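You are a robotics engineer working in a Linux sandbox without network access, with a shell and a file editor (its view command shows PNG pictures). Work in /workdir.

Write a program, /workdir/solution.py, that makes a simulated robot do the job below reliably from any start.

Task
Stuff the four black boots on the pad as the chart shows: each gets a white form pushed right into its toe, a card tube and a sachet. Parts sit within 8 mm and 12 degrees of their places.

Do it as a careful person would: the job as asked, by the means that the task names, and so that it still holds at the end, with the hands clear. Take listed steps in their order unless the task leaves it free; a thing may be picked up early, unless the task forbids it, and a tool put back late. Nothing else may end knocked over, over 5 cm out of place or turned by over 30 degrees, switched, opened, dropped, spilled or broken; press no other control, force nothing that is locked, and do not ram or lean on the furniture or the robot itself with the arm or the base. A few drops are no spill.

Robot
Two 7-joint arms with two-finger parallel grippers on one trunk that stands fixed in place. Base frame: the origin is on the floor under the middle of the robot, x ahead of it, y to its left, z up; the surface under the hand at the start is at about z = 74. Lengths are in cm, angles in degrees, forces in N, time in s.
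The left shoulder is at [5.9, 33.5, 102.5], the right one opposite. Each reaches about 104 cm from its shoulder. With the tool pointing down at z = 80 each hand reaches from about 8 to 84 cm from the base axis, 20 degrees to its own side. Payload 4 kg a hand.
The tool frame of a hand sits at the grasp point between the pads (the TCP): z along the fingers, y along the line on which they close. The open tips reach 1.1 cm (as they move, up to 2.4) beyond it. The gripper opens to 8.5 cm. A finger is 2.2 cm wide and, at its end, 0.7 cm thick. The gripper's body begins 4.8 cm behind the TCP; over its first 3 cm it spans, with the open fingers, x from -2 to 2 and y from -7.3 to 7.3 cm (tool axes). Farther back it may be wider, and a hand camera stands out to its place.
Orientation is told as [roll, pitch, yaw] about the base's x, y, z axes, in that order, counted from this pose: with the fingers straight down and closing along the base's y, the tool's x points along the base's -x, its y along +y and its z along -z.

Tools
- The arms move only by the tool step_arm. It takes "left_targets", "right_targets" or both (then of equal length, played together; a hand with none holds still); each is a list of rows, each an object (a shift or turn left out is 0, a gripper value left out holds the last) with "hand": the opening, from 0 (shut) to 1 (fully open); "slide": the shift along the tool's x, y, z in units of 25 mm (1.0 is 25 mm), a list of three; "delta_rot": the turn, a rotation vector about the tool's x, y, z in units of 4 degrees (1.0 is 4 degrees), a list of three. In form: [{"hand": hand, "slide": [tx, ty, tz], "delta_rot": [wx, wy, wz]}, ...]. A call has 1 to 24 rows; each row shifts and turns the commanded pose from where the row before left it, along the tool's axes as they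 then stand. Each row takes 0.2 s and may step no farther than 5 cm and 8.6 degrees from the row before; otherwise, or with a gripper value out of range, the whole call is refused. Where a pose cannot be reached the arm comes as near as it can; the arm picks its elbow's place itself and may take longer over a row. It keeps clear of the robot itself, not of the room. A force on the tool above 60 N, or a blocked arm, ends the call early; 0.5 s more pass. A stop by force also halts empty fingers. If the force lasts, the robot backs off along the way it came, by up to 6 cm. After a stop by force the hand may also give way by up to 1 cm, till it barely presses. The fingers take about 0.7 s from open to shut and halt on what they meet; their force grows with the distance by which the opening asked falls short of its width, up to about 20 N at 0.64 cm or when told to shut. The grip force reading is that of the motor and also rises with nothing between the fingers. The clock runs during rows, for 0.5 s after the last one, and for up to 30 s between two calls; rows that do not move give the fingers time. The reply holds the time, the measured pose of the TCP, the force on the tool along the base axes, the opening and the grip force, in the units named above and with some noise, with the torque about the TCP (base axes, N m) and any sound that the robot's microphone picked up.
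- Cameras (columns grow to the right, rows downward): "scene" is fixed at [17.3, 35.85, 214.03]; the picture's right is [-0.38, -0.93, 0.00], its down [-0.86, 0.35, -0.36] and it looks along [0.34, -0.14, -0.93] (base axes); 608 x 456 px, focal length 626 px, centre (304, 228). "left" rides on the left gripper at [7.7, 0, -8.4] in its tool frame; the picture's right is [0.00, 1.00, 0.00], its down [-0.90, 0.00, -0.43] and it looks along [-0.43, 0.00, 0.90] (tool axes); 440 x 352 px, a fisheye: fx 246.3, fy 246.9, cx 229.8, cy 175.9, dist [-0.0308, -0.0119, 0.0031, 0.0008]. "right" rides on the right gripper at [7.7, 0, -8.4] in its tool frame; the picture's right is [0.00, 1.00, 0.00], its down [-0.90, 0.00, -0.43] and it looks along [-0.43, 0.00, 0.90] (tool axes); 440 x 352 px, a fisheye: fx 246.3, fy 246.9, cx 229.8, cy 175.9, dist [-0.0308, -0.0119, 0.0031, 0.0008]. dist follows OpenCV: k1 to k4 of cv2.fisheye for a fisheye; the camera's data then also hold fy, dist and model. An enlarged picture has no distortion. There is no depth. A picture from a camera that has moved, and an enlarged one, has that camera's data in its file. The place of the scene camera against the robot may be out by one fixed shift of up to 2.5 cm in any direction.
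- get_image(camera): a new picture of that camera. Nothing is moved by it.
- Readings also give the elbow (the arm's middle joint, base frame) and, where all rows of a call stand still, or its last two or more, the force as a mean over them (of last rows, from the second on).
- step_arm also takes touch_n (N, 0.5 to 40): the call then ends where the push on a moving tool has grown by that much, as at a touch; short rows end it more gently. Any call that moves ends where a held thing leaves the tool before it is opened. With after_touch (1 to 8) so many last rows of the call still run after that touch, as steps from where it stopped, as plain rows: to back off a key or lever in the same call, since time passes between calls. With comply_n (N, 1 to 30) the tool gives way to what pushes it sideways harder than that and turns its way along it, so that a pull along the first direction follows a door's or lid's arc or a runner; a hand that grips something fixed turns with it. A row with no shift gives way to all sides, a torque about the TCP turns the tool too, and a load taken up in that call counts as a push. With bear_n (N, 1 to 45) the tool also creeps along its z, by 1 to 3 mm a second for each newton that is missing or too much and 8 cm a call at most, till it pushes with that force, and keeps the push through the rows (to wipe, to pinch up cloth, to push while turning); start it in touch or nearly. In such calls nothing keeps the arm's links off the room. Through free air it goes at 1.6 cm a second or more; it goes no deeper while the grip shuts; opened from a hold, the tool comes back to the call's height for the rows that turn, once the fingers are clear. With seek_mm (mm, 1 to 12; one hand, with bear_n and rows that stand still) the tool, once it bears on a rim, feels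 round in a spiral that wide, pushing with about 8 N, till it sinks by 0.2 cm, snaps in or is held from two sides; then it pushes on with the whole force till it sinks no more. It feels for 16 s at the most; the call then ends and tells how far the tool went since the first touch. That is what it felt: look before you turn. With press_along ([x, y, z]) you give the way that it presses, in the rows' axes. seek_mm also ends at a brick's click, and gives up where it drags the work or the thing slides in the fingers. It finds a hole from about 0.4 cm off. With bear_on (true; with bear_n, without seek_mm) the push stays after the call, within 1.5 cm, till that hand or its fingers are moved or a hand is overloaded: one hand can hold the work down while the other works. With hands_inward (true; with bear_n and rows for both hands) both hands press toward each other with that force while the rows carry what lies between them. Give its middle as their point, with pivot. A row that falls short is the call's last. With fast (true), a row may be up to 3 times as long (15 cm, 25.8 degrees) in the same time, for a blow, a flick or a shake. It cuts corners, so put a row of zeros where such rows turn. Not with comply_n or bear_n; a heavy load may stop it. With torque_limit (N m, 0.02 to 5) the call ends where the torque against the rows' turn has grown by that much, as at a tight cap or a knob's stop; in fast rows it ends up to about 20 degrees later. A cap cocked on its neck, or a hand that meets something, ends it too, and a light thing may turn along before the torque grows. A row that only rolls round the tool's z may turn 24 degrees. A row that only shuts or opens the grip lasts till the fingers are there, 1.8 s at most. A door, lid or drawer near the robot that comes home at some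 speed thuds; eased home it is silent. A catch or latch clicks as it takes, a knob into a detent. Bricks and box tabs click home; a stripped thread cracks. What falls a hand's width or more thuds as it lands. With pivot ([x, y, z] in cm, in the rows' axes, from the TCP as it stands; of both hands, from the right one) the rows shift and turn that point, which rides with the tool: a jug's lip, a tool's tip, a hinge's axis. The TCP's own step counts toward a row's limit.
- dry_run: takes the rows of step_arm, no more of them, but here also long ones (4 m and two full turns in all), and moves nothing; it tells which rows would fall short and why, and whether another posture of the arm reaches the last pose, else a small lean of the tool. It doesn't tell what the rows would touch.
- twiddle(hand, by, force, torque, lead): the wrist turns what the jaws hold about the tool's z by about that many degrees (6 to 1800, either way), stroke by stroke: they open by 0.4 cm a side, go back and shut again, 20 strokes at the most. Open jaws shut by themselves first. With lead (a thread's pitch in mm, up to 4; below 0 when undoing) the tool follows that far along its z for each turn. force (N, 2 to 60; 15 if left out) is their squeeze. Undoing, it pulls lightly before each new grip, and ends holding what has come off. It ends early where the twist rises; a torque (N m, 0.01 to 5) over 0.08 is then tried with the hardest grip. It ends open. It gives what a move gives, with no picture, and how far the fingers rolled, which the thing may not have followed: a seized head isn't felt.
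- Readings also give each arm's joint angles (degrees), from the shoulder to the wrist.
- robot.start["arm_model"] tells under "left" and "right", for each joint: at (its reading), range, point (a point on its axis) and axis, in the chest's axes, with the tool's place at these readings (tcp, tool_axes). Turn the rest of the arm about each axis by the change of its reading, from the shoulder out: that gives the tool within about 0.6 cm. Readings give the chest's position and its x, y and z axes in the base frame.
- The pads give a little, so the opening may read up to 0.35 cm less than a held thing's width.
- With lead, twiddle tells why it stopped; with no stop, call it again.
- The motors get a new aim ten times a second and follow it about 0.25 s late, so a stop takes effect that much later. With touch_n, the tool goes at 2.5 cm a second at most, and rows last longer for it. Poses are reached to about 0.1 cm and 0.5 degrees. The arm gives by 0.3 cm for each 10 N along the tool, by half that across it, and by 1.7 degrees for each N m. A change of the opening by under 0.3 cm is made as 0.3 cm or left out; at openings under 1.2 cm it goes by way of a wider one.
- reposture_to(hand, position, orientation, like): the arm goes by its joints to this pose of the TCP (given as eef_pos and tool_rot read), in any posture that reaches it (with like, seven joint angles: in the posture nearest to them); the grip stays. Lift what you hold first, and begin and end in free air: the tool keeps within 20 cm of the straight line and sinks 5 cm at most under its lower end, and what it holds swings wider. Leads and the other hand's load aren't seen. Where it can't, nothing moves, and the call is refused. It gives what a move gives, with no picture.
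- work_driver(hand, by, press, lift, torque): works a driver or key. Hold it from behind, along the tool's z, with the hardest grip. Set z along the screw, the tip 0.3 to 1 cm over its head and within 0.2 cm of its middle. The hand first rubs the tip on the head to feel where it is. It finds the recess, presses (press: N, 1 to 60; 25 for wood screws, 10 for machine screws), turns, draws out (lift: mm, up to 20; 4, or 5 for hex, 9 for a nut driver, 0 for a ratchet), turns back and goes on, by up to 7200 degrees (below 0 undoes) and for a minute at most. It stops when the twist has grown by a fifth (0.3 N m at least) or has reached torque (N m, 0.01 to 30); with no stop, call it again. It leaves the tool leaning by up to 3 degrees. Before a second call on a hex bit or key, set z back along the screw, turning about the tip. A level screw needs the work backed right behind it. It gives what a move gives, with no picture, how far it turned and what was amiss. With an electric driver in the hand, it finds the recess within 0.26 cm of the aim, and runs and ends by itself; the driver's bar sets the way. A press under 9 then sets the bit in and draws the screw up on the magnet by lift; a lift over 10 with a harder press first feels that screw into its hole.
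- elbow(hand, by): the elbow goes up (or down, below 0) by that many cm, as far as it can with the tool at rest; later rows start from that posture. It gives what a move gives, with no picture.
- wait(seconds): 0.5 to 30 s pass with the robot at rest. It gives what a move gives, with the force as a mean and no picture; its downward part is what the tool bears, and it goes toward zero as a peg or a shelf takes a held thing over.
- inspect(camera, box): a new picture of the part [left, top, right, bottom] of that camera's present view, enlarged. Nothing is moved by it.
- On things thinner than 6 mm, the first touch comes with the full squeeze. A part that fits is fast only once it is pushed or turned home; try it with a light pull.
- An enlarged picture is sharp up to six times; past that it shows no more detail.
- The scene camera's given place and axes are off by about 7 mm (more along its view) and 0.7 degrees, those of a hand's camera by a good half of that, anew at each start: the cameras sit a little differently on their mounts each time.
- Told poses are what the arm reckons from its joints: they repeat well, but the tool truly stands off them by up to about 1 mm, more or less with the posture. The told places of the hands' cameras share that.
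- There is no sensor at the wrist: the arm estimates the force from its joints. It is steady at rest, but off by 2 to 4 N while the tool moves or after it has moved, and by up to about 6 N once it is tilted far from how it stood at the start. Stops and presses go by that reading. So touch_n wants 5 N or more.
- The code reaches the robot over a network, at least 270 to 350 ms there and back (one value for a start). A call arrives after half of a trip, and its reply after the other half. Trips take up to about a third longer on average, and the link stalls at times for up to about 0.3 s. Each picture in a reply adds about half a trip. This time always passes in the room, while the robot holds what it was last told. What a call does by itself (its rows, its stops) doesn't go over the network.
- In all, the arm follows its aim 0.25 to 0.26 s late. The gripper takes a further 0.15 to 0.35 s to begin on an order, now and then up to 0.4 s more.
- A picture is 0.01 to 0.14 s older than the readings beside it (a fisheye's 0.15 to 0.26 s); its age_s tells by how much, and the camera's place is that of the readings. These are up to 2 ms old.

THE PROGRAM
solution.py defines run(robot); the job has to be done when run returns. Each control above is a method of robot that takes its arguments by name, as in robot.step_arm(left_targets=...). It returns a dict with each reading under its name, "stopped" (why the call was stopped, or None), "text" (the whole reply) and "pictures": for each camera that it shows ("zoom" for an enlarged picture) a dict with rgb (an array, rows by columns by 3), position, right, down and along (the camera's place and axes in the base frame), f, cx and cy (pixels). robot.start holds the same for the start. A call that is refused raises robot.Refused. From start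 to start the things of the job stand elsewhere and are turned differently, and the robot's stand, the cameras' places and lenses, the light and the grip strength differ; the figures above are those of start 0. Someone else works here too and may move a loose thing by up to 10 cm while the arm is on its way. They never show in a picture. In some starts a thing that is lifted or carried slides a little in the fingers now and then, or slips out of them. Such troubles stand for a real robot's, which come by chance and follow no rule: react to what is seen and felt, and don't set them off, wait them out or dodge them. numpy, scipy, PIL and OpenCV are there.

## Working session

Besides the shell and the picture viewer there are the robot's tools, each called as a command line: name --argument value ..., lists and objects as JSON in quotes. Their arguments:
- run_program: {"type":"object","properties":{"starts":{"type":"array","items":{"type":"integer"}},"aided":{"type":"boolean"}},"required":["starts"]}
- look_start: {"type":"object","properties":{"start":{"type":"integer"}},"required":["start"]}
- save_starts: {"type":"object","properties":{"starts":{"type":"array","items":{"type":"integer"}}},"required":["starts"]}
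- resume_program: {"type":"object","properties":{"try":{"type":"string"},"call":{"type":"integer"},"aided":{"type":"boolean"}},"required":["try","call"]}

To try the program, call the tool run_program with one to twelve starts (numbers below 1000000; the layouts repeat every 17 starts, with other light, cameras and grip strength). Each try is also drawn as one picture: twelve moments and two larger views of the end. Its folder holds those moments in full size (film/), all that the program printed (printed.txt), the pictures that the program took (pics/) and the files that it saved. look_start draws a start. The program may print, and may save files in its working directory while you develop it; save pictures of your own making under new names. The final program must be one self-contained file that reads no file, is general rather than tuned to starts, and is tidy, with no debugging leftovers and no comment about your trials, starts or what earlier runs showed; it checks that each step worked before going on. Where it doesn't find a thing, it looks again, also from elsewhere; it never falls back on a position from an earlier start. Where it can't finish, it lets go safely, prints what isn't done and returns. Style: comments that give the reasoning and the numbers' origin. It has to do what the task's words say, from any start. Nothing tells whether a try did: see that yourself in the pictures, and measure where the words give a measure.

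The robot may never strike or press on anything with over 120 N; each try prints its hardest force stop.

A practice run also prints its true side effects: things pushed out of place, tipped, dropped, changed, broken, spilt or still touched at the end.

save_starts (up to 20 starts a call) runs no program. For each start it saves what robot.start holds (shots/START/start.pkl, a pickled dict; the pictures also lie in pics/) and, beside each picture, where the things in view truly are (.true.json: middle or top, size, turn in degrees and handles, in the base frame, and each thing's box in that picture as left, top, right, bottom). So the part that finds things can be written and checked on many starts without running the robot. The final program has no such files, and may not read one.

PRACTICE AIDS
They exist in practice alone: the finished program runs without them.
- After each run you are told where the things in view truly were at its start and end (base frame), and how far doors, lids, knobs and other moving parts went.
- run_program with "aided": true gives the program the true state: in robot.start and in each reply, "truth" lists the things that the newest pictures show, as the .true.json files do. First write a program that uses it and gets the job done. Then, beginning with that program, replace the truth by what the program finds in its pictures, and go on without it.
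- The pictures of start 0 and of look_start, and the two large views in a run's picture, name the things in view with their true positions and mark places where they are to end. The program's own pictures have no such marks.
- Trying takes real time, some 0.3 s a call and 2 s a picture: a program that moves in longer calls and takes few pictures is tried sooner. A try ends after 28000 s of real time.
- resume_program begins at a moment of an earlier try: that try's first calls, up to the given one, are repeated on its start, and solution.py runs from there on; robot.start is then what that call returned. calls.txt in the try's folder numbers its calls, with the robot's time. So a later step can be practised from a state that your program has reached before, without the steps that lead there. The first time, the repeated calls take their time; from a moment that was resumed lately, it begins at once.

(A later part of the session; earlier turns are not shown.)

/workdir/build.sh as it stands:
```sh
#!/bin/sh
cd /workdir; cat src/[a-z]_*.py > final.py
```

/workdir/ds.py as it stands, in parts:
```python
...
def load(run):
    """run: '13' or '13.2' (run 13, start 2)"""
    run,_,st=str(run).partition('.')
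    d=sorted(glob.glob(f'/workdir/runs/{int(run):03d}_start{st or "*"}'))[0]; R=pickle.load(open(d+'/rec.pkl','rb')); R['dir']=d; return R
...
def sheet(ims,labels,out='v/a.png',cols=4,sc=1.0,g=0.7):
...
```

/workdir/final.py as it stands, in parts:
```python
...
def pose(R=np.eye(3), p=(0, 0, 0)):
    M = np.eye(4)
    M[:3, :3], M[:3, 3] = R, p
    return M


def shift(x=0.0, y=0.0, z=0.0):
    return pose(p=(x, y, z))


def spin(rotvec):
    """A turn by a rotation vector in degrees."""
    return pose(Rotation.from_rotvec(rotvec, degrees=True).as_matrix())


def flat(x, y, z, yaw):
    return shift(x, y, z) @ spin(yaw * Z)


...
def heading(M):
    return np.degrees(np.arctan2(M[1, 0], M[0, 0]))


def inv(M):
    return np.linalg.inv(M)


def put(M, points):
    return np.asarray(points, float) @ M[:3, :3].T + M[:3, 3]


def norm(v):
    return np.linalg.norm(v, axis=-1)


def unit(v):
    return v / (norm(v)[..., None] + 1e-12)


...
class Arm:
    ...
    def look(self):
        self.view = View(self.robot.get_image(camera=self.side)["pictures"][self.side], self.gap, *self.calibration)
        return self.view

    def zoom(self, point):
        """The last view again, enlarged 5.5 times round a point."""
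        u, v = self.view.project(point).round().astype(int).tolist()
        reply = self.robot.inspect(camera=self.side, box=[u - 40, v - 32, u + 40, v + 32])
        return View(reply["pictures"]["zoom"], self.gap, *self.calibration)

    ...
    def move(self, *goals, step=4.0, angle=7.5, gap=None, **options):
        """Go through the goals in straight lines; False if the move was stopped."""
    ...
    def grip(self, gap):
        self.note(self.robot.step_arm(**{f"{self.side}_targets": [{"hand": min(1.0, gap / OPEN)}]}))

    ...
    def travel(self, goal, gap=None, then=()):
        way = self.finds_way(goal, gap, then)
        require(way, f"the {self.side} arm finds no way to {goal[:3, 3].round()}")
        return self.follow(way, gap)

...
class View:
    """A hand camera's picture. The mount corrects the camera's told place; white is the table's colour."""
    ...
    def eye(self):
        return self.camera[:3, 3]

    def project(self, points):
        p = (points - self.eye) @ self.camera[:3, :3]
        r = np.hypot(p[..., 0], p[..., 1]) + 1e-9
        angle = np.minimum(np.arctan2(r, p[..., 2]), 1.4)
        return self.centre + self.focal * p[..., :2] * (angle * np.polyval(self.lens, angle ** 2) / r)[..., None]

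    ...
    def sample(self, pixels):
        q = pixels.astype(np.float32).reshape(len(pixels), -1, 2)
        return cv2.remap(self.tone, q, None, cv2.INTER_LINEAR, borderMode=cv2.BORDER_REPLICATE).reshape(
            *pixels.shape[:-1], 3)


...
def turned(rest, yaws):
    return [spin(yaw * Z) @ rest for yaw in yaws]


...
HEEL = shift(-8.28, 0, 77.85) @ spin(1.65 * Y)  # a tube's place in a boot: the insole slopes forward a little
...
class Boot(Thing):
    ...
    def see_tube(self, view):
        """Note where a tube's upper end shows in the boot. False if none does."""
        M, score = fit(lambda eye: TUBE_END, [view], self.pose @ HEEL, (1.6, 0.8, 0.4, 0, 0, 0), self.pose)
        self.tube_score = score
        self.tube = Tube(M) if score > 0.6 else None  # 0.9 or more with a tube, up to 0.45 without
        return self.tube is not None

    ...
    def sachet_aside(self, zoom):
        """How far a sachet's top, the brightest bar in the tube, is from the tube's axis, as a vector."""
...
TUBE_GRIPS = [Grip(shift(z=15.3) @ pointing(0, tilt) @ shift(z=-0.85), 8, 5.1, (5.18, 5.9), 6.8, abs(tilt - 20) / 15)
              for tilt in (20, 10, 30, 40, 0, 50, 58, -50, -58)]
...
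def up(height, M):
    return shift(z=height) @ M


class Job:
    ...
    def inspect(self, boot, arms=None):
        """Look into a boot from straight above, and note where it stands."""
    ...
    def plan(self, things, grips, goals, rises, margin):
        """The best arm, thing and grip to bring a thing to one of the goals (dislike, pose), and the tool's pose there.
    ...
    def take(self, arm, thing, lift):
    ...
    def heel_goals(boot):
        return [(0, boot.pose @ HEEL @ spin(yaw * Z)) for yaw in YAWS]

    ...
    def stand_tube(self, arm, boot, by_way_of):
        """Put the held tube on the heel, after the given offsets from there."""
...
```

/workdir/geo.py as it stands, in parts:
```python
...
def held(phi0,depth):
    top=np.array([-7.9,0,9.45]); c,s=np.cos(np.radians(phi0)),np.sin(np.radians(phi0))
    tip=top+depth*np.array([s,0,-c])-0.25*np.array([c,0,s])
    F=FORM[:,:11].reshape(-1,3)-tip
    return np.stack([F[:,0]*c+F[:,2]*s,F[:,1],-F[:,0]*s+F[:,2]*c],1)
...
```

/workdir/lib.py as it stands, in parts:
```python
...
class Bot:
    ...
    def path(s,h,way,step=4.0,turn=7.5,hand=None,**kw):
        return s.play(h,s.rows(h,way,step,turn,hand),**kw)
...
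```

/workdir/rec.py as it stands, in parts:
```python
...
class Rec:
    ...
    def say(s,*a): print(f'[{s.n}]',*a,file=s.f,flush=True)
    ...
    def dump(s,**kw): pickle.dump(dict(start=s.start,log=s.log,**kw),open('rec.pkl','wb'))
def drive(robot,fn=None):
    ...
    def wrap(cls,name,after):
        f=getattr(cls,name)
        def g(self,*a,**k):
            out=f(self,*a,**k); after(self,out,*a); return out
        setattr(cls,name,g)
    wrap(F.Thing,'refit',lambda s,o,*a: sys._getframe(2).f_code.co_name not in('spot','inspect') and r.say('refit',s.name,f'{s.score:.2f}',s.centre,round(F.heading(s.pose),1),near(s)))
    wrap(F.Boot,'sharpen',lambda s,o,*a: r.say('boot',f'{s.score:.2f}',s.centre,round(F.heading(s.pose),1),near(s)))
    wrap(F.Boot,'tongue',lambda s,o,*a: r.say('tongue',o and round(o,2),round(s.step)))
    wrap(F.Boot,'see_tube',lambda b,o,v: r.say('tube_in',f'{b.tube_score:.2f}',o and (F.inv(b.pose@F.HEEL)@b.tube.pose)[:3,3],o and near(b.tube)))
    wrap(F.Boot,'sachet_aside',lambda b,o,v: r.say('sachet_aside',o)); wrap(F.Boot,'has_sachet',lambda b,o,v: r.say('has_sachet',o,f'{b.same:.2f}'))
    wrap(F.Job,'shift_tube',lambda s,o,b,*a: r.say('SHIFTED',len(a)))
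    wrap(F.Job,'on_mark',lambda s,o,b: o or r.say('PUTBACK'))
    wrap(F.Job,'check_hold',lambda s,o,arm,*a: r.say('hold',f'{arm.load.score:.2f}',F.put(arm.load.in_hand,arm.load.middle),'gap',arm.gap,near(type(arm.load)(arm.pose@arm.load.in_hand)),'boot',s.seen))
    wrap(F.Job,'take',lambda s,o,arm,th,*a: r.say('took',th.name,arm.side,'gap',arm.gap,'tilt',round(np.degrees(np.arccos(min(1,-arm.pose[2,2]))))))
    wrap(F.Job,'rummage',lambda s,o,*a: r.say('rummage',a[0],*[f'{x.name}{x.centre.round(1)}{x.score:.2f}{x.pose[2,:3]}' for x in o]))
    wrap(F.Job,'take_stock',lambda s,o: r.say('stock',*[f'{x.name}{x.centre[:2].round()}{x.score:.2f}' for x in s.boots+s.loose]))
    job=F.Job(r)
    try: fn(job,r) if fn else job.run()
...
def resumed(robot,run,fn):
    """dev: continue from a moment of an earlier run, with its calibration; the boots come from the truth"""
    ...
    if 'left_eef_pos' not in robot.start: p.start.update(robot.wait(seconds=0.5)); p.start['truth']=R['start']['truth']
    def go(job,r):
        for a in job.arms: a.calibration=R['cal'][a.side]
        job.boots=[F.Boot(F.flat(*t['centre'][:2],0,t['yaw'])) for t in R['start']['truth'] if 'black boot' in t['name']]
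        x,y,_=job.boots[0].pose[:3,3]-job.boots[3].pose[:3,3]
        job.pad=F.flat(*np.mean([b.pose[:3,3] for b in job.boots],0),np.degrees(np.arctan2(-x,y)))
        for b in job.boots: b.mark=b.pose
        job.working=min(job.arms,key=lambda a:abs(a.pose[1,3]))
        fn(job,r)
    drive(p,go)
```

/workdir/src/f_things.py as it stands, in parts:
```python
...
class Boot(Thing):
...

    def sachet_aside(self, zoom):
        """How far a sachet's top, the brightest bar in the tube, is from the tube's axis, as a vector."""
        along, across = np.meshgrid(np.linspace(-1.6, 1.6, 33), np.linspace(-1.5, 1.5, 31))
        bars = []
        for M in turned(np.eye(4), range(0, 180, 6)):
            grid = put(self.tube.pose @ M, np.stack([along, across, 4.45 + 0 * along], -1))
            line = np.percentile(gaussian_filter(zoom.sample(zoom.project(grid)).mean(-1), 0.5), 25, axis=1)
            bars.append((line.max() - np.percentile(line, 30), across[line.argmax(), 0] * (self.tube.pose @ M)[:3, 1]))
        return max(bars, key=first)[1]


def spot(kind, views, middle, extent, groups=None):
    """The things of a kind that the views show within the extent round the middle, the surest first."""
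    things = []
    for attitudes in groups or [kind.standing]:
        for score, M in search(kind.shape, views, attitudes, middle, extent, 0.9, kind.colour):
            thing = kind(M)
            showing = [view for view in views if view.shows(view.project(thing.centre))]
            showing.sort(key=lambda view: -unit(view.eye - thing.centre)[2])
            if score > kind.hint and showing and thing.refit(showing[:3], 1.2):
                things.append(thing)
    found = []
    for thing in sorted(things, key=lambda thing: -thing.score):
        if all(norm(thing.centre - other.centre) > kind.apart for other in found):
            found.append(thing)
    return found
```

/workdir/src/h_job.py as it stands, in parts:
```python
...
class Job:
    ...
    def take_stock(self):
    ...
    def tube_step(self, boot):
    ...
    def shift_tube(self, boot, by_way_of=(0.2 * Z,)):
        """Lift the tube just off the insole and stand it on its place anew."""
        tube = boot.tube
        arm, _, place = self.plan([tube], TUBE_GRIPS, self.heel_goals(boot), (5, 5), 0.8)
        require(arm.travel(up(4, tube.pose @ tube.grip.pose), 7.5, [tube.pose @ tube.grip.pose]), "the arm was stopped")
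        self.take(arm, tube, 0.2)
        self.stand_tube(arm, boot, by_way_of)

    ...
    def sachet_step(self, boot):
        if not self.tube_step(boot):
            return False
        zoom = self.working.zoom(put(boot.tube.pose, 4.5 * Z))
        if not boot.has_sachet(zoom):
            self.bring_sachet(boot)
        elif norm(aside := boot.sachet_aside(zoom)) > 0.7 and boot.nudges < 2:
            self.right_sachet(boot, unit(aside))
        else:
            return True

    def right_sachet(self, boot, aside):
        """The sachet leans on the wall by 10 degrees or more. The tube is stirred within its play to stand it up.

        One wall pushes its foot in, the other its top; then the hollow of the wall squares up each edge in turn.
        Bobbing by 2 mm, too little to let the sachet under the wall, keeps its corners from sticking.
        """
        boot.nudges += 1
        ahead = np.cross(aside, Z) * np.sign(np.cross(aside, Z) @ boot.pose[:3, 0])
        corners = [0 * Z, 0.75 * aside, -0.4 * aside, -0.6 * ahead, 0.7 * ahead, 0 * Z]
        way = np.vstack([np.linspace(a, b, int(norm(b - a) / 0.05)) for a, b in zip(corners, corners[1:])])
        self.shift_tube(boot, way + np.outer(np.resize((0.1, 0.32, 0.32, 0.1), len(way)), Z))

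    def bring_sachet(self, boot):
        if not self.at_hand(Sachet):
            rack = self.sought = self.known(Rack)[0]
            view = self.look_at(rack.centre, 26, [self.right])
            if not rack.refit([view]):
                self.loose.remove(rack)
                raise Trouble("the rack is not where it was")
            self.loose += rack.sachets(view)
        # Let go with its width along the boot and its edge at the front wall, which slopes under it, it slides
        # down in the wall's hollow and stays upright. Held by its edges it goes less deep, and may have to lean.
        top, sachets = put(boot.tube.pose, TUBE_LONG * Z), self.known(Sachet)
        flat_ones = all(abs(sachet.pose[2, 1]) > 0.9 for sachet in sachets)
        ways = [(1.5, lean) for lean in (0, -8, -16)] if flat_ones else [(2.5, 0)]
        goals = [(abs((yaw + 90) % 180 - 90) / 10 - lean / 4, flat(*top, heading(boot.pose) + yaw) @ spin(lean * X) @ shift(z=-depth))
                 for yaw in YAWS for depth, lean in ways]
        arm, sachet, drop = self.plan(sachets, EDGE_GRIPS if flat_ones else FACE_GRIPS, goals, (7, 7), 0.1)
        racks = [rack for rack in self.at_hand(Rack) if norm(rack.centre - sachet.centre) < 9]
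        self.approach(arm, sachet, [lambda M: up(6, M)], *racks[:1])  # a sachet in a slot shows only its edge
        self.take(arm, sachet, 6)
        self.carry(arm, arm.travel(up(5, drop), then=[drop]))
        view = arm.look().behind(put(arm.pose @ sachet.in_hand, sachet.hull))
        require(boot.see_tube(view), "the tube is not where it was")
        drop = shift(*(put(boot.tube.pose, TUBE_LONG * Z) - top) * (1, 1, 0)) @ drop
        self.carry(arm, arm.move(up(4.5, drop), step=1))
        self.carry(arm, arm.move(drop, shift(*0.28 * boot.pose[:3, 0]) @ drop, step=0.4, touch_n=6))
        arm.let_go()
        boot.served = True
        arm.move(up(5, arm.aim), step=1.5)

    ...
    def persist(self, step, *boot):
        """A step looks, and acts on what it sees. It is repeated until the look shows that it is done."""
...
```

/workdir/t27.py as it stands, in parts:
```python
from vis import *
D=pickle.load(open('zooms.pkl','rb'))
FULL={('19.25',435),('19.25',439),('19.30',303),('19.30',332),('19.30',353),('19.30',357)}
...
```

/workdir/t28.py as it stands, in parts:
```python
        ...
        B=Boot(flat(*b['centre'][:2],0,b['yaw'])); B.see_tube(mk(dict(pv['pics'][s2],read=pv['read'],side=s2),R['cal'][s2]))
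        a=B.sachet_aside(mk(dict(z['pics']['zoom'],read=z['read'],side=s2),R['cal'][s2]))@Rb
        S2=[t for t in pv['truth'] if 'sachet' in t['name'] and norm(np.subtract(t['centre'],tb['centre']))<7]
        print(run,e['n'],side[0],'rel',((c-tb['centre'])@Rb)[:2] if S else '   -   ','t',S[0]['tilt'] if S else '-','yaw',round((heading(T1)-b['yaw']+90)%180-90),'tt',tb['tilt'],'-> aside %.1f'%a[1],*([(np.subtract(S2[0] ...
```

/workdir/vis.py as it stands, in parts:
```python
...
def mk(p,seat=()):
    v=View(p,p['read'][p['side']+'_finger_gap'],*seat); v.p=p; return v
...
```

View /workdir/v/a.png

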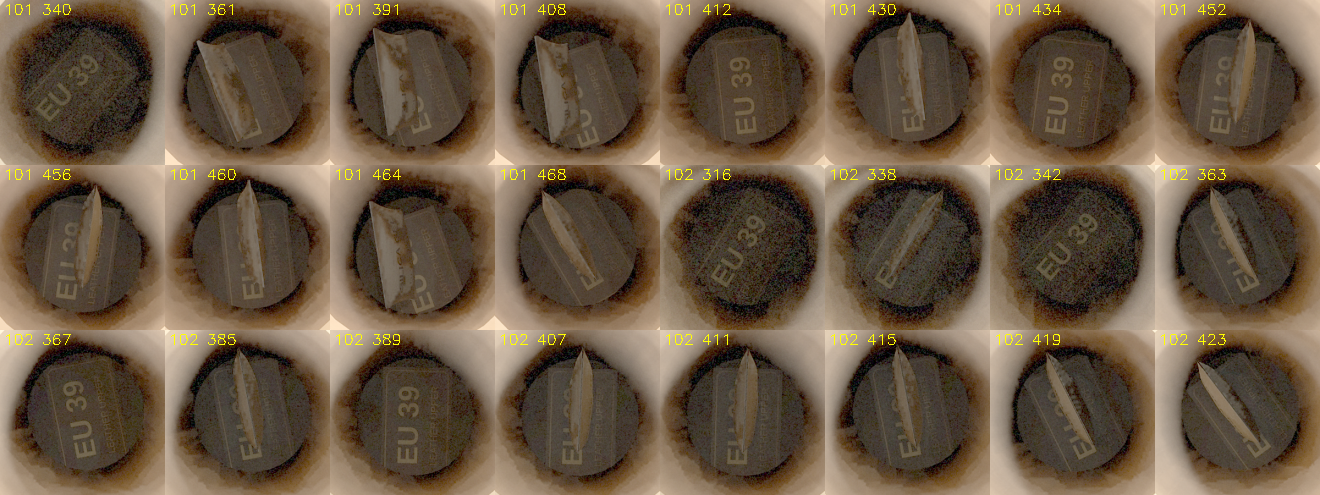

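```bash
cd /workdir && cat > exp1.py <<'E'
from final import *
def state(job,r,boot,tag):
    boot.see_tube(job.inspect(boot)); z=job.working.zoom(put(boot.tube.pose,4.5*Z)); a=boot.sachet_aside(z)@boot.pose[:3,:3]
    H=boot.pose@HEEL; T=[e for e in r.log if e['truth'] and e['name']=='get_image'][-1]['truth']
    S=[t for t in T if 'sachet' in t['name'] and norm(t['centre']-H[:3,3])<7]
    tilt=S[0]['tilt'] if S else 99
    r.say('STATE',tag,'%.1f'%a[1],*(['t%d'%tilt,'(%.1f %.1f)'%tuple(put(inv(H),S[0]['centre'])[:2]),'y%d'%round((S[0]['yaw']-heading(H)+90)%180-90)] if S else []),'T%.1f'%norm((inv(H)@boot.tube.pose)[:2,3]))
    return a,tilt
def stroke(job,boot,way,s=1):
    """way: rows of (ahead, toward the lean side, lift, twist, rows)"""
    tube=boot.tube
    grips=[g for g in TUBE_GRIPS if -g.pose[2,2]>0.9]
    arm,_,place=job.plan([tube],grips,job.heel_goals(boot),(5,5),0.8)
    arm.travel(up(4,tube.pose@tube.grip.pose),7.5,[tube.pose@tube.grip.pose]); job.take(arm,tube,0.15)
    H=boot.pose@HEEL; held=arm.aim@arm.load.in_hand
    base=shift(*H[:3,3])@spin(np.degrees(np.cross(held[:3,2],H[:3,2])))@shift(*-held[:3,3])@arm.aim
    P=[]; last=np.array([0,0,0.15,0])
    for *q,n in way:
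        for w,a,z,tw in np.linspace(last,q,n+1)[1:]: P.append(H@flat(w,s*a,z,s*tw)@inv(H)@base)
        last=q
    arm.move(*P,step=2,angle=8); job.stand_tube(arm,boot,[0.15*Z])
V={'back':[(-0.55,-0.3,2.8,0,10),(-0.55,-0.3,2.8,0,3),(0,0,2.8,0,4),(0,0,0.2,0,6)],
   'backT':[(-0.55,-0.3,2.8,-25,10),(-0.55,-0.3,2.8,-25,3),(0,0,2.8,-25,4),(0,0,0.2,0,6)],
   'fore':[(0.9,-0.6,2.8,0,10),(0.9,-0.6,2.8,0,3),(0.1,0,2.8,0,4),(0,0,0.2,0,6)],
   'foreT':[(0.9,-0.6,2.8,22,10),(0.9,-0.6,2.8,22,3),(0.1,0,2.8,22,4),(0,0,0.2,0,6)]}
def go(k):
  def f(job,r):
    boot=job.boots[k]; a,tilt=state(job,r,boot,'start'); boot.mark=boot.pose; names=list(V); s=1
    for i in range(24):
        for x in (0.9,-0.5,1.2):
            if tilt>8: break
            s=-s; stroke(job,boot,[(0,-0.7,4,0,5),(x,-0.7,4,0,2),(x,0.8,4,0,1),(x,0.8,4,0,2),(0,0.3,4,0,2),(0,0,0.2,0,8)],s); a,tilt=state(job,r,boot,'upset')
        n=names[i%4]
        stroke(job,boot,([(0,0.8,0.1,0,5),(0,0.8,0.1,0,2),(0,0,1.0,0,4)] if tilt>24 else [])+V[n],np.sign(a[1]) or 1); a,tilt=state(job,r,boot,'>'+n)
  return f
E
cat > solution.py <<'E'
import sys; sys.path.insert(0,'/workdir')
from rec import resumed
import exp1
def run(robot): resumed(robot,'20.25',exp1.go(3))
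E
python -c "import exp1"
```

```text
(no output)
```

resume_program --try "020_start25" --call 290 --aided true

```text
start 25: the program ran to its end; ended at 1069 s after 251 calls; force stops 0; side effects: none; picture: runs/025_start25/film.png
truly, at the start (base frame, cm): marked boot pad middle [57.2, 21.5, 74.2], turned -90.0 degrees; left black boot middle [57.1, 39.7, 84.2], turned 0.0 degrees; right black boot middle [57.1, 28.5, 84.2], turned 0.0 degrees; left black boot middle [57.1, 14.5, 84.2], turned 0.0 degrees; right black boot middle [57.1, 3.3, 84.2], turned 0.0 degrees; white shoe form middle [45.7, 51.8, 78.9], turned -1.0 degrees; card tube middle [60.9, -11.5, 82.0], turned -163.0 degrees; silica gel sachet middle [42.1, -15.9, 77.1], turned -85.0 degrees; white shoe form middle [45.5, 63.5, 78.9], turned -16.0 degrees; card tube middle [60.2, -24.5, 82.0], turned -81.0 degrees; silica gel sachet middle [42.7, -23.1, 77.1], turned -85.0 degrees; white shoe form middle [67.6, 53.9, 78.9], turned 2.0 degrees; card tube middle [85.5, -3.2, 82.0], turned -133.0 degrees; silica gel sachet middle [47.1, -15.5, 77.1], turned -85.0 degrees; white shoe form middle [64.0, 64.3, 78.9], turned -4.0 degrees; card tube middle [78.4, -19.4, 82.0], turned -69.0 degrees
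truly, at the end (base frame, cm): marked boot pad middle [57.1, 21.5, 74.2], turned -90.0 degrees; left black boot middle [57.1, 39.7, 84.2], turned 0.0 degrees; right black boot middle [57.0, 28.5, 84.2], turned 0.0 degrees; left black boot middle [57.0, 14.5, 84.2], turned 0.0 degrees; right black boot middle [56.8, 3.4, 84.2], turned -1.0 degrees; white shoe form middle [60.9, 28.4, 81.4], turned 1.0 degrees; card tube middle [49.1, 39.9, 85.7], turned -135.0 degrees; silica gel sachet middle [47.8, 3.3, 78.2], turned 177.0 degrees; white shoe form middle [61.0, 39.8, 81.4], turned -1.0 degrees; card tube middle [49.2, 28.6, 85.7], turned -96.0 degrees; silica gel sachet middle [42.7, -23.1, 77.1], turned -85.0 degrees; white shoe form middle [60.9, 14.6, 81.4], turned -2.0 degrees; card tube middle [50.2, 3.3, 86.4], turned -135.0 degrees; silica gel sachet middle [47.0, -15.5, 77.1], turned -85.0 degrees; white shoe form middle [60.9, 3.4, 81.4], turned 0.0 degrees; card tube middle [49.3, 14.5, 85.7], turned -40.0 degrees
Traceback (most recent call last):
  File "/workdir/rec.py", line 58, in drive
    try: fn(job,r) if fn else job.run()
         ~~^^^^^^^
  File "/workdir/rec.py", line 91, in go
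    fn(job,r)
    ~~^^^^^^^
  File "/workdir/exp1.py", line 34, in f
    stroke(job,boot,([(0,0.8,0.1,0,5),(0,0.8,0.1,0,2),(0,0,1.0,0,4)] if tilt>24 else [])+V[n],np.sign(a[1]) or 1); a,tilt=state(job,r,boot,'>'+n)
                                                                                                                          ~~~~~^^^^^^^^^^^^^^^^^^
  File "/workdir/exp1.py", line 3, in state
    boot.see_tube(job.inspect(boot)); z=job.working.zoom(put(boot.tube.pose,4.5*Z)); a=boot.sachet_aside(z)@boot.pose[:3,:3]
                                                             ^^^^^^^^^^^^^^
AttributeError: 'NoneType' object has no attribute 'pose'

cpu 15 calls 251 t 1067.6
```

```bash
cd /workdir && grep -h STATE $(ls -d runs/* | tail -1)/log.txt | cut -d' ' -f3- | awk '/^>/{print; next}{printf "%s | ",$0}'
```

```text
start -1.0 t11 (0.6 -0.5) y4 T0.2 | >back 0.0 t1 (0.2 0.0) y1 T0.0
upset -0.9 t15 (0.6 -0.7) y-2 T0.2 | >backT 0.3 t1 (0.2 0.2) y2 T0.0
upset -1.2 t20 (0.6 -0.5) y4 T0.3 | >fore 0.1 t1 (0.5 0.2) y8 T0.1
upset -1.0 t15 (0.7 -0.5) y8 T0.2 | >foreT 0.0 t1 (0.6 0.2) y9 T0.2
upset -1.5 t34 (0.4 -0.1) y3 T0.1 | >back -1.5 t30 (0.4 -0.1) y-2 T0.2
>backT -0.2 t34 (0.5 -0.1) y-5 T0.2
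>fore -1.5 t30 (0.3 -0.1) y-5 T0.2
>foreT 0.0 t34 (0.2 0.1) y5 T0.2
>back -0.2 t90 (-0.3 -0.0) y2 T0.7
>backT -0.3 t90 (-0.4 -0.1) y-2 T0.3
>fore 0.0 t90 (-0.5 -0.1) y-1 T0.5
>foreT 0.0 t90 (-0.6 -0.2) y-3 T0.6
```

```bash
cd /workdir && cat > t26.py <<'E'
from vis import *
import glob
D=[]
for d in sorted(glob.glob('runs/0[12]?_start*')):
    k=int(d[5:8])
    if k<17 or k in (18,24): continue
    run=f"{k}.{d.split('start')[1]}"; R=ds.load(run); last=None
    for e in R['log']:
        if e['pics'] and 'zoom' not in e['pics']: last=e
        if e['pics'] and 'zoom' in e['pics'] and last['truth']:
            side=e['kw']['camera']; p=dict(e['pics']['zoom'],read=e['read'],side=side); z=mk(p,R['cal'][side])
            v=mk(dict(last['pics'][side],read=last['read'],side=side),R['cal'][side])
            T=last['truth']; c=v.eye
            b=min([t for t in T if 'black boot' in t['name']],key=lambda t:norm(np.subtract(t['centre'][:2],c[:2]+(7,0))))
            B=Boot(flat(*b['centre'][:2],0,b['yaw']))
            if not B.see_tube(v): continue
            H=B.pose@HEEL; S=[t for t in T if 'sachet' in t['name'] and norm(t['centre']-H[:3,3])<7]
            if S: z.p=None; D.append((run,e['n'],z.__dict__,B.pose,B.tube.pose,S[0]))
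pickle.dump(D,open('zooms.pkl','wb')); print(len(D),np.bincount([d[5]['tilt'] for d in D])[:36])
ims=[];lab=[]
D.sort(key=lambda d:d[5]['tilt']); D=[d for d in D if 4<d[5]['tilt']<40]
for r,n,d,B,T,S in [D[i] for i in np.linspace(0,len(D)-9,24).astype(int)]:
    z=View.__new__(View); z.__dict__.update(d); g=np.linspace(-2.6,2.6,160); a,b=np.meshgrid(g,g)
    t=z.sample(z.project(put(T@spin(heading(inv(T)@B)*Z),np.stack([-b,-a,0*a+2.6],-1))))
    ims.append(np.clip((t-25)*3,0,255).astype(np.uint8)); lab.append(f"{r} t{S['tilt']}")
ds.sheet(ims,lab,cols=8,sc=1,g=1)
E
python t26.py
```

```text
157 [ 0 22 65  0  0  8  3  1  4  4  1  3  2  3  1  4  0  3  2  2  3  0  0  0  0  0  2  0  0  0  2  0  1  0  6 11]
```

View /workdir/v/a.png

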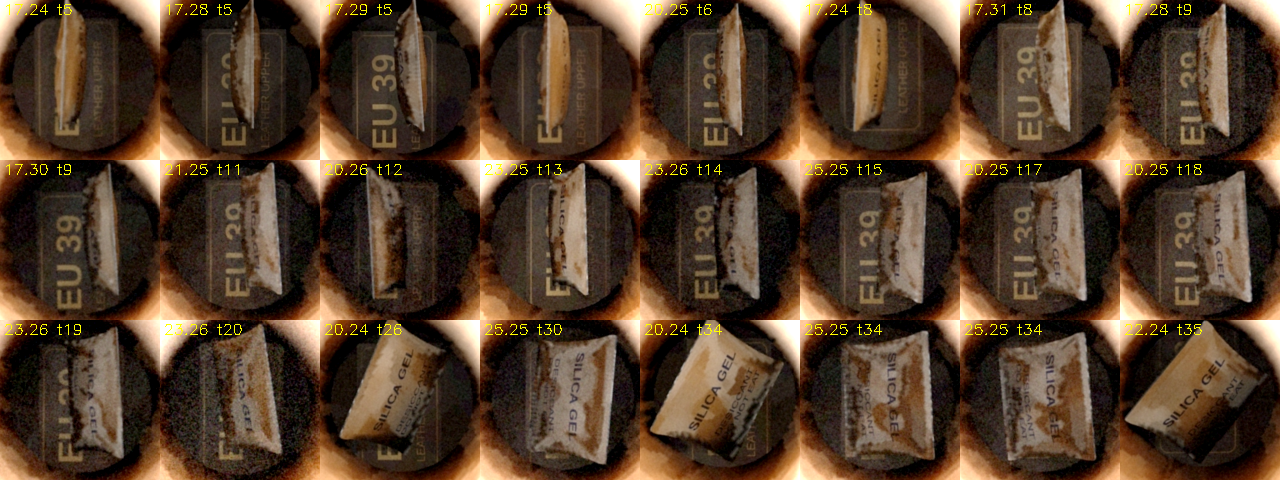

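```bash
cd /workdir && cat > t27.py <<'E'
from vis import *
D=pickle.load(open('zooms.pkl','rb'))
def band(z,T,pc=35,frac=0.3):
    along, across = np.meshgrid(np.linspace(-1.3, 1.3, 27), np.linspace(-1.7, 1.7, 69)); y=across[:,0]; out=[]
    for M in turned(np.eye(4), range(0, 180, 5)):
        g=z.sample(z.project(put(T @ M, np.stack([along, across, 4.5 + 0 * along], -1)))).mean(-1)
        line = np.percentile(gaussian_filter(g,0.7), pc, axis=1)
        out.append((abs(line[4:]-line[:-4]).max(),line,(T@M)[:3,1]))
    _,line,d=max(out,key=first)
    lo=np.percentile(line,8); hi=line.max(); lit=line>lo+frac*(hi-lo)
    k=line.argmax(); a=b=k
    while a>0 and lit[a-1]: a-=1
    while b<len(y)-1 and lit[b+1]: b+=1
    return y[a],y[b],d,hi-lo,lit.sum()*0.05
res=[]
for r,n,d,B,T,S in D:
    if S['tilt']>40: continue
    z=View.__new__(View); z.__dict__.update(d)
    a,b,dd,c,tot=band(z,T); top=a if -a>b else b
    res.append((S['tilt'],b-a,abs(top),tot,c,r,n))
A=np.array([x[:5] for x in res])
for lo,hi in ((0,2),(5,7),(8,9),(10,12),(13,15),(17,20),(26,40)):
    m=(A[:,0]>=lo)&(A[:,0]<=hi); q=lambda c:np.percentile(A[m,c],(0,10,50,90,100))
    print(lo,hi,m.sum(),'width',q(1),'top',q(2),'tot',q(3))
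E
python t27.py
```

```text
0 2 87 width [0.4  0.63 1.4  2.1  2.45] top [0.3  0.4  1.05 1.3  1.35] tot [0.75 1.1  1.9  2.39 2.5 ]
5 7 12 width [0.5  0.55 0.6  0.9  1.1 ] top [0.5  0.51 0.68 0.75 0.75] tot [0.85 0.97 1.27 1.4  1.45]
8 9 8 width [0.6  0.64 0.8  1.13 1.8 ] top [0.75 0.75 0.88 1.11 1.15] tot [0.9  0.9  1.43 1.84 2.05]
10 12 6 width [0.6  0.65 0.92 0.95 0.95] top [0.95 1.   1.15 1.2  1.2 ] tot [1.05 1.05 1.58 1.8  1.85]
13 15 8 width [0.9  0.93 1.1  1.16 1.2 ] top [0.85 0.95 1.15 1.31 1.35] tot [1.1  1.31 1.75 1.93 2.  ]
17 20 10 width [0.8  1.21 1.3  1.51 2.55] top [0.95 1.04 1.27 1.4  1.45] tot [1.25 1.52 1.9  2.15 2.6 ]
26 40 22 width [0.7  0.99 1.85 1.95 2.35] top [1.2  1.35 1.45 1.55 1.6 ] tot [1.5  1.66 1.95 2.35 2.6 ]
```

```bash
cd /workdir && cat > t27.py <<'E'
from vis import *
D=pickle.load(open('zooms.pkl','rb'))
def top(z,T,pc,half,k,h=5.0):
    along, across = np.meshgrid(np.linspace(-half, half, 31), np.linspace(-1.8, 1.8, 73)); y=across[:,0]; out=[]
    for M in turned(np.eye(4), range(0, 360, 4)):
        g=gaussian_filter(z.sample(z.project(put(T @ M, np.stack([along, across, h + 0 * along], -1)))).mean(-1),(0.6,1))
        step=np.percentile(g[:-k]-g[k:],pc,axis=1)
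        out.append((step.max(),y[step.argmax()]+k*0.025,(T@M)[:3,1]))
    return max(out,key=first)
Zs=[]
for r,n,d,B,T,S in D:
    if S['tilt']>40: continue
    z=View.__new__(View); z.__dict__.update(d); Zs.append((z,T,S,r,n))
for par in ((40,1.6,4),(25,1.6,3)):
  A=np.array([(S['tilt'],*top(z,T,*par)[:2]) for z,T,S,r,n in Zs]); print(par)
  for lo,hi in ((0,2),(5,7),(8,9),(10,12),(13,15),(17,20),(26,40)):
    m=(A[:,0]>=lo)&(A[:,0]<=hi); q=lambda c:np.percentile(A[m,c],(0,10,50,90,100))
    print(lo,hi,m.sum(),'top',q(2),'step',q(1)[:3])
E
python t27.py
```

```text
(40, 1.6, 4)
0 2 87 top [-0.15  0.03  0.3   1.1   1.4 ] step [10.77 11.84 14.89]
5 7 12 top [0.45 0.45 0.58 0.7  0.7 ] step [20.05 21.03 24.34]
8 9 8 top [0.75 0.75 0.85 1.12 1.15] step [27.49 28.13 30.87]
10 12 6 top [0.95 1.   1.1  1.15 1.15] step [21.85 23.44 31.54]
13 15 8 top [0.85 0.96 1.13 1.27 1.3 ] step [24.6  28.19 33.05]
17 20 10 top [0.9  1.04 1.25 1.4  1.4 ] step [28.57 32.01 36.24]
26 40 22 top [1.25 1.31 1.4  1.55 1.55] step [23.23 27.75 30.97]
(25, 1.6, 3)
0 2 87 top [-0.17  0.02  0.33  1.25  1.58] step [ 7.34  8.13 10.43]
5 7 12 top [-0.27  0.42  0.52  0.68  0.68] step [15.27 15.61 17.05]
8 9 8 top [0.73 0.73 0.88 1.12 1.12] step [22.08 23.55 26.33]
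10 12 6 top [0.98 1.   1.13 1.18 1.18] step [18.3  18.75 27.88]
13 15 8 top [0.83 0.93 1.12 1.29 1.33] step [23.75 25.21 29.24]
17 20 10 top [0.93 1.01 1.23 1.43 1.43] step [24.2  29.25 31.95]
26 40 22 top [1.23 1.38 1.43 1.52 1.58] step [19.1  22.55 26.58]
```

```bash
cd /workdir && cat >> t27.py <<'E'
A=np.array([(S['tilt'],*top(z,T,40,1.6,4)[:2]) for z,T,S,r,n in Zs]); m=(A[:,0]<3)&(A[:,2]>0.75); print(np.sort(A[m,1]))
E
sed -i 's/^for par in .*/for par in ():/' t27.py; python t27.py
```

```text
[11.1  11.27 11.6  11.62 11.76 11.9  11.91 12.12 12.12 12.18 12.53 12.6  12.62 12.63 13.03 13.09 13.75 13.79 14.47 15.75 16.  ]
```

```bash
cd /workdir && python - <<'E'
f='src/f_things.py'; s=open(f).read()
i=s.index('    def sachet_aside('); j=s.index('def spot(')
s=s[:i]+'''    def sachet_lean(self, zoom):
        """The way that the sachet leans, as a unit vector, if that is by more than about 8 degrees; else None.

        Its top seam is then a sharp step from light to dark (22 or more; the print gives 16), well off the axis.
        """
        along, across = np.meshgrid(np.linspace(-1.6, 1.6, 31), np.linspace(-1.8, 1.8, 73))
        seams = []
        for M in (self.tube.pose @ spin(yaw * Z) for yaw in range(0, 360, 4)):
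            tone = zoom.sample(zoom.project(put(M, np.stack([along, across, 5 + 0 * along], -1))))
            tone = gaussian_filter(tone.mean(-1), (0.6, 1))
            step = np.percentile(tone[:-4] - tone[4:], 40, axis=1)
            seams.append((step.max(), across[step.argmax() + 2, 0], M[:3, 1]))
        step, aside, way = max(seams, key=first)
        self.seam = step, aside
        return aside * way if step > 19 and aside > 0.78 else None


'''+s[j:]
s=s.replace("The way that the sachet leans, as a unit vector, if that is by more than about 8 degrees; else None.","How far the sachet's top is from the tube's axis, as a vector, if it leans by over 8 degrees; else None.")
open(f,'w').write(s)
f='src/h_job.py'; s=open(f).read()
i=s.index('    def right_sachet('); j=s.index('    def bring_sachet(')
s=s[:i]+'''    def right_sachet(self, boot, aside):
        """Stand up a sachet that leans on the wall: the tube is moved within its play, so that its hollow takes an edge.

        It rises all the while, which keeps the sachet's corner from sticking and draws its top up.
        """
        boot.nudges += 1
        ahead = np.cross(aside, Z) * np.sign(np.cross(aside, Z) @ boot.pose[:3, 0])
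        far = 2.8 * Z + (0.9 * ahead - 0.6 * aside if boot.nudges % 2 else -0.55 * ahead - 0.3 * aside)
        corners = [0.2 * Z, far, far, 2.8 * Z, 0.2 * Z]
        self.shift_tube(boot, np.vstack([np.linspace(a, b, n) for a, b, n in zip(corners, corners[1:], (11, 3, 5, 7))]))

'''+s[j:]
s=s.replace('''        elif norm(aside := boot.sachet_aside(zoom)) > 0.7 and boot.nudges < 2:
''','''        elif (aside := boot.sachet_lean(zoom)) is not None and norm(aside) < 1.42 and boot.nudges < 3:
''')
open(f,'w').write(s)
s=open('rec.py').read().replace("wrap(F.Boot,'sachet_aside',lambda b,o,v: r.say('sachet_aside',o))","wrap(F.Boot,'sachet_lean',lambda b,o,v: r.say('sachet_lean','%.0f %.2f'%b.seam))"); open('rec.py','w').write(s)
s=open('exp1.py').read(); s=s[:s.index("V={")]
s=s.replace("a=boot.sachet_aside(z)@boot.pose[:3,:3]","a=boot.sachet_lean(z)").replace("'%.1f'%a[1]","'%.0f/%.1f'%boot.seam")
s+='''
def go(job,r):
    job.take_stock()
    for b in job.boots: job.persist(job.tube_step,b)
    s=1
    for k,b in enumerate(job.boots[::-1]):
      try:
        job.tube_step(b); job.bring_sachet(b); a,tilt=state(job,r,b,'DROP'); b.nudges=k
        for i in range(3):
            if a is None:
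                s=-s; stroke(job,b,[(0,-0.7,4,0,5),(0.8,-0.7,4,0,2),(0.8,0.75,4,0,1),(0.8,0.75,4,0,2),(0.3,0.2,4,0,2),(0.2,0,0.2,0,3)],s); a,tilt=state(job,r,b,'upset')
            if 24<tilt<99: break
            if a is not None: job.right_sachet(b,unit(a)); a,tilt=state(job,r,b,'>fore' if b.nudges%2 else '>back')
      except Exception as e: r.say('STATE >',repr(e)[:80])
'''
open('exp1.py','w').write(s)
open('solution.py','w').write('''import sys; sys.path.insert(0,'/workdir')
from rec import drive
import exp1
def run(robot): drive(robot,exp1.go)
''')
s=open('t28.py').read()
s=s.replace("a=B.sachet_aside(mk(dict(z['pics']['zoom'],read=z['read'],side=s2),R['cal'][s2]))@Rb","B.sachet_lean(mk(dict(z['pics']['zoom'],read=z['read'],side=s2),R['cal'][s2]))").replace("'-> aside %.1f'%a[1]","'-> %.0f/%.1f'%B.seam").replace(",'yaw',round((heading(T1)-b['yaw']+90)%180-90),'tt',tb['tilt']","")
open('t28.py','w').write(s)
E
./build.sh; python -c "import exp1"
```

```text
(no output)
```

run_program --starts '[101,24,26,30]' --aided true

```text
start 101: the program ran to its end; ended at 871 s after 471 calls; force stops 0; side effects: none; picture: runs/026_start101/film.png
truly, at the start (base frame, cm): marked boot pad middle [64.7, 21.0, 74.2], turned -90.0 degrees; left black boot middle [64.6, 39.2, 84.2], turned 0.0 degrees; right black boot middle [64.6, 28.0, 84.2], turned 0.0 degrees; left black boot middle [64.6, 14.0, 84.2], turned 0.0 degrees; right black boot middle [64.6, 2.8, 84.2], turned 0.0 degrees; white shoe form middle [51.0, 51.2, 78.9], turned 1.0 degrees; card tube middle [65.9, -13.8, 82.0], turned -68.0 degrees; silica gel sachet middle [49.3, -11.7, 77.1], turned -85.0 degrees; white shoe form middle [50.9, 65.6, 78.9], turned -4.0 degrees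; card tube middle [60.5, -30.2, 82.0], turned 170.0 degrees; silica gel sachet middle [49.9, -18.8, 77.1], turned -85.0 degrees; white shoe form middle [74.1, 52.2, 78.9], turned -7.0 degrees; card tube middle [78.8, -11.1, 82.0], turned 14.0 degrees; silica gel sachet middle [54.2, -11.2, 77.1], turned -85.0 degrees; white shoe form middle [68.8, 63.2, 78.9], turned 1.0 degrees; card tube middle [87.8, -24.0, 82.0], turned 34.0 degrees
truly, at the end (base frame, cm): marked boot pad middle [64.7, 21.0, 74.2], turned -90.0 degrees; left black boot middle [64.6, 39.2, 84.2], turned 0.0 degrees; right black boot middle [64.6, 28.0, 84.2], turned 0.0 degrees; left black boot middle [64.6, 14.0, 84.2], turned 0.0 degrees; right black boot middle [64.5, 2.9, 84.2], turned 0.0 degrees; white shoe form middle [51.0, 51.2, 78.9], turned 1.0 degrees; card tube middle [56.8, 39.2, 85.7], turned -71.0 degrees; white shoe form middle [50.9, 65.6, 78.9], turned -4.0 degrees; card tube middle [56.6, 14.2, 85.7], turned -164.0 degrees; white shoe form middle [74.1, 52.2, 78.9], turned -7.0 degrees; card tube middle [56.6, 28.0, 85.7], turned 58.0 degrees; white shoe form middle [68.8, 63.2, 78.9], turned 1.0 degrees; card tube middle [56.5, 3.0, 85.7], turned 6.0 degrees; silica gel sachet middle [56.4, 39.4, 80.3], turned -10.0 degrees; left sole middle [62.4, -55.9, 76.7], turned 0.0 degrees
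cpu 62 calls 471 t 868.8

start 24: the program ran to its end; ended at 908 s after 501 calls; force stops 0; side effects: none; picture: runs/026_start24/film.png
truly, at the start (base frame, cm): marked boot pad middle [59.5, 17.1, 74.2], turned -90.0 degrees; left black boot middle [59.3, 35.3, 84.2], turned 0.0 degrees; right black boot middle [59.4, 24.2, 84.2], turned 0.0 degrees; left black boot middle [59.5, 10.1, 84.2], turned 0.0 degrees; right black boot middle [59.6, -1.0, 84.2], turned 0.0 degrees; white shoe form middle [51.3, 48.3, 78.9], turned 1.0 degrees; card tube middle [72.6, -15.3, 82.0], turned -163.0 degrees; silica gel sachet middle [48.0, -18.3, 77.1], turned -76.0 degrees; white shoe form middle [52.1, 58.5, 78.9], turned -7.0 degrees; card tube middle [63.0, -28.2, 82.0], turned -94.0 degrees; silica gel sachet middle [49.8, -25.2, 77.1], turned -76.0 degrees; white shoe form middle [71.7, 47.2, 78.9], turned 0.0 degrees; card tube middle [83.2, -11.9, 82.0], turned 82.0 degrees; silica gel sachet middle [52.8, -17.0, 77.1], turned -76.0 degrees; white shoe form middle [72.8, 61.0, 78.9], turned 6.0 degrees; card tube middle [82.4, -20.7, 82.0], turned -158.0 degrees
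truly, at the end (base frame, cm): marked boot pad middle [59.5, 17.1, 74.2], turned -90.0 degrees; left black boot middle [59.3, 35.3, 84.2], turned 0.0 degrees; right black boot middle [59.4, 24.1, 84.2], turned 1.0 degrees; left black boot middle [59.5, 10.1, 84.2], turned 0.0 degrees; right black boot middle [59.6, -1.0, 84.2], turned 0.0 degrees; white shoe form middle [51.3, 48.3, 78.9], turned 1.0 degrees; card tube middle [51.5, 35.3, 85.7], turned -165.0 degrees; white shoe form middle [52.1, 58.5, 78.9], turned -7.0 degrees; card tube middle [51.4, 24.0, 85.7], turned -107.0 degrees; white shoe form middle [71.7, 47.2, 78.9], turned 0.0 degrees; card tube middle [51.6, 10.2, 85.7], turned 7.0 degrees; white shoe form middle [72.8, 61.0, 78.9], turned 6.0 degrees; card tube middle [51.7, -1.2, 85.7], turned 172.0 degrees; silica gel sachet middle [51.6, 35.1, 80.3], turned 3.0 degrees; left sole middle [62.5, -60.9, 76.7], turned 0.0 degrees
cpu 61 calls 501 t 906.3

start 26: the program ran to its end; ended at 862 s after 475 calls; force stops 0; side effects: none; picture: runs/026_start26/film.png
truly, at the start (base frame, cm): marked boot pad middle [53.9, 21.8, 74.2], turned -87.0 degrees; left black boot middle [52.9, 39.9, 84.2], turned 3.0 degrees; right black boot middle [53.5, 28.8, 84.2], turned 3.0 degrees; left black boot middle [54.1, 14.8, 84.2], turned 3.0 degrees; right black boot middle [54.6, 3.6, 84.2], turned 3.0 degrees; white shoe form middle [46.7, 53.0, 78.9], turned -1.0 degrees; card tube middle [66.6, -11.9, 82.0], turned -79.0 degrees; silica gel sachet middle [42.0, -13.1, 77.1], turned -60.0 degrees; white shoe form middle [46.1, 67.1, 78.9], turned 2.0 degrees; card tube middle [63.4, -23.3, 82.0], turned 99.0 degrees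; silica gel sachet middle [45.5, -19.3, 77.1], turned -60.0 degrees; white shoe form middle [68.4, 53.7, 78.9], turned 1.0 degrees; card tube middle [77.6, -4.5, 82.0], turned 178.0 degrees; silica gel sachet middle [46.3, -10.6, 77.1], turned -60.0 degrees; white shoe form middle [66.4, 68.1, 78.9], turned 24.0 degrees; card tube middle [81.2, -13.4, 82.0], turned -50.0 degrees
truly, at the end (base frame, cm): marked boot pad middle [53.9, 21.8, 74.2], turned -87.0 degrees; left black boot middle [52.9, 39.9, 84.2], turned 3.0 degrees; right black boot middle [53.4, 28.8, 84.2], turned 2.0 degrees; left black boot middle [54.1, 14.7, 84.2], turned 3.0 degrees; right black boot middle [54.6, 3.6, 84.2], turned 2.0 degrees; white shoe form middle [46.7, 53.0, 78.9], turned -1.0 degrees; card tube middle [44.6, 39.7, 85.7], turned -93.0 degrees; white shoe form middle [46.1, 67.1, 78.9], turned 2.0 degrees; card tube middle [46.2, 14.5, 85.7], turned 103.0 degrees; silica gel sachet middle [45.0, 39.5, 80.3], turned -178.0 degrees; white shoe form middle [68.4, 53.7, 78.9], turned 1.0 degrees; card tube middle [45.6, 28.4, 85.7], turned 168.0 degrees; white shoe form middle [66.4, 68.1, 78.9], turned 24.0 degrees; card tube middle [46.6, 3.2, 85.7], turned -74.0 degrees; left sole middle [57.4, -55.9, 76.7], turned 0.0 degrees; sole rest middle [57.2, -50.0, 75.1], turned -90.0 degrees
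cpu 57 calls 475 t 859.9

start 30: the program ran to its end; ended at 921 s after 528 calls; force stops 0; side effects: none; picture: runs/026_start30/film.png
truly, at the start (base frame, cm): marked boot pad middle [62.7, 20.4, 74.2], turned -96.0 degrees; left black boot middle [64.3, 38.5, 84.2], turned -6.0 degrees; right black boot middle [63.3, 27.4, 84.2], turned -6.0 degrees; left black boot middle [61.9, 13.4, 84.2], turned -6.0 degrees; right black boot middle [60.9, 2.3, 84.2], turned -6.0 degrees; white shoe form middle [50.9, 52.6, 78.9], turned 2.0 degrees; card tube middle [64.7, -13.0, 82.0], turned 173.0 degrees; silica gel sachet middle [48.4, -13.1, 77.1], turned -85.0 degrees; white shoe form middle [50.4, 61.8, 78.9], turned -2.0 degrees; card tube middle [61.6, -32.4, 82.0], turned -7.0 degrees; silica gel sachet middle [49.0, -20.3, 77.1], turned -85.0 degrees; white shoe form middle [71.7, 53.3, 78.9], turned -8.0 degrees; card tube middle [83.6, -12.7, 82.0], turned -150.0 degrees; silica gel sachet middle [53.4, -12.7, 77.1], turned -85.0 degrees; white shoe form middle [68.9, 68.4, 78.9], turned 33.0 degrees; card tube middle [78.8, -26.7, 82.0], turned 1.0 degrees
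truly, at the end (base frame, cm): marked boot pad middle [62.7, 20.4, 74.2], turned -96.0 degrees; left black boot middle [64.3, 38.5, 84.2], turned -5.0 degrees; right black boot middle [63.2, 27.4, 84.2], turned -6.0 degrees; left black boot middle [61.9, 13.4, 84.2], turned -6.0 degrees; right black boot middle [60.8, 2.3, 84.2], turned -6.0 degrees; white shoe form middle [50.9, 52.6, 78.9], turned 2.0 degrees; card tube middle [56.5, 39.4, 85.7], turned 159.0 degrees; white shoe form middle [50.4, 61.8, 78.9], turned -2.0 degrees; card tube middle [54.2, 14.4, 85.7], turned 10.0 degrees; white shoe form middle [71.7, 53.3, 78.9], turned -8.0 degrees; card tube middle [55.3, 28.2, 85.7], turned -155.0 degrees; white shoe form middle [68.9, 68.4, 78.9], turned 33.0 degrees; card tube middle [52.6, 3.0, 85.7], turned -30.0 degrees; silica gel sachet middle [56.4, 39.5, 80.0], turned 0.0 degrees; left sole middle [62.5, -55.9, 76.7], turned 0.0 degrees
[92] Trouble: the tube slipped out.
cpu 60 calls 528 t 919.7
```

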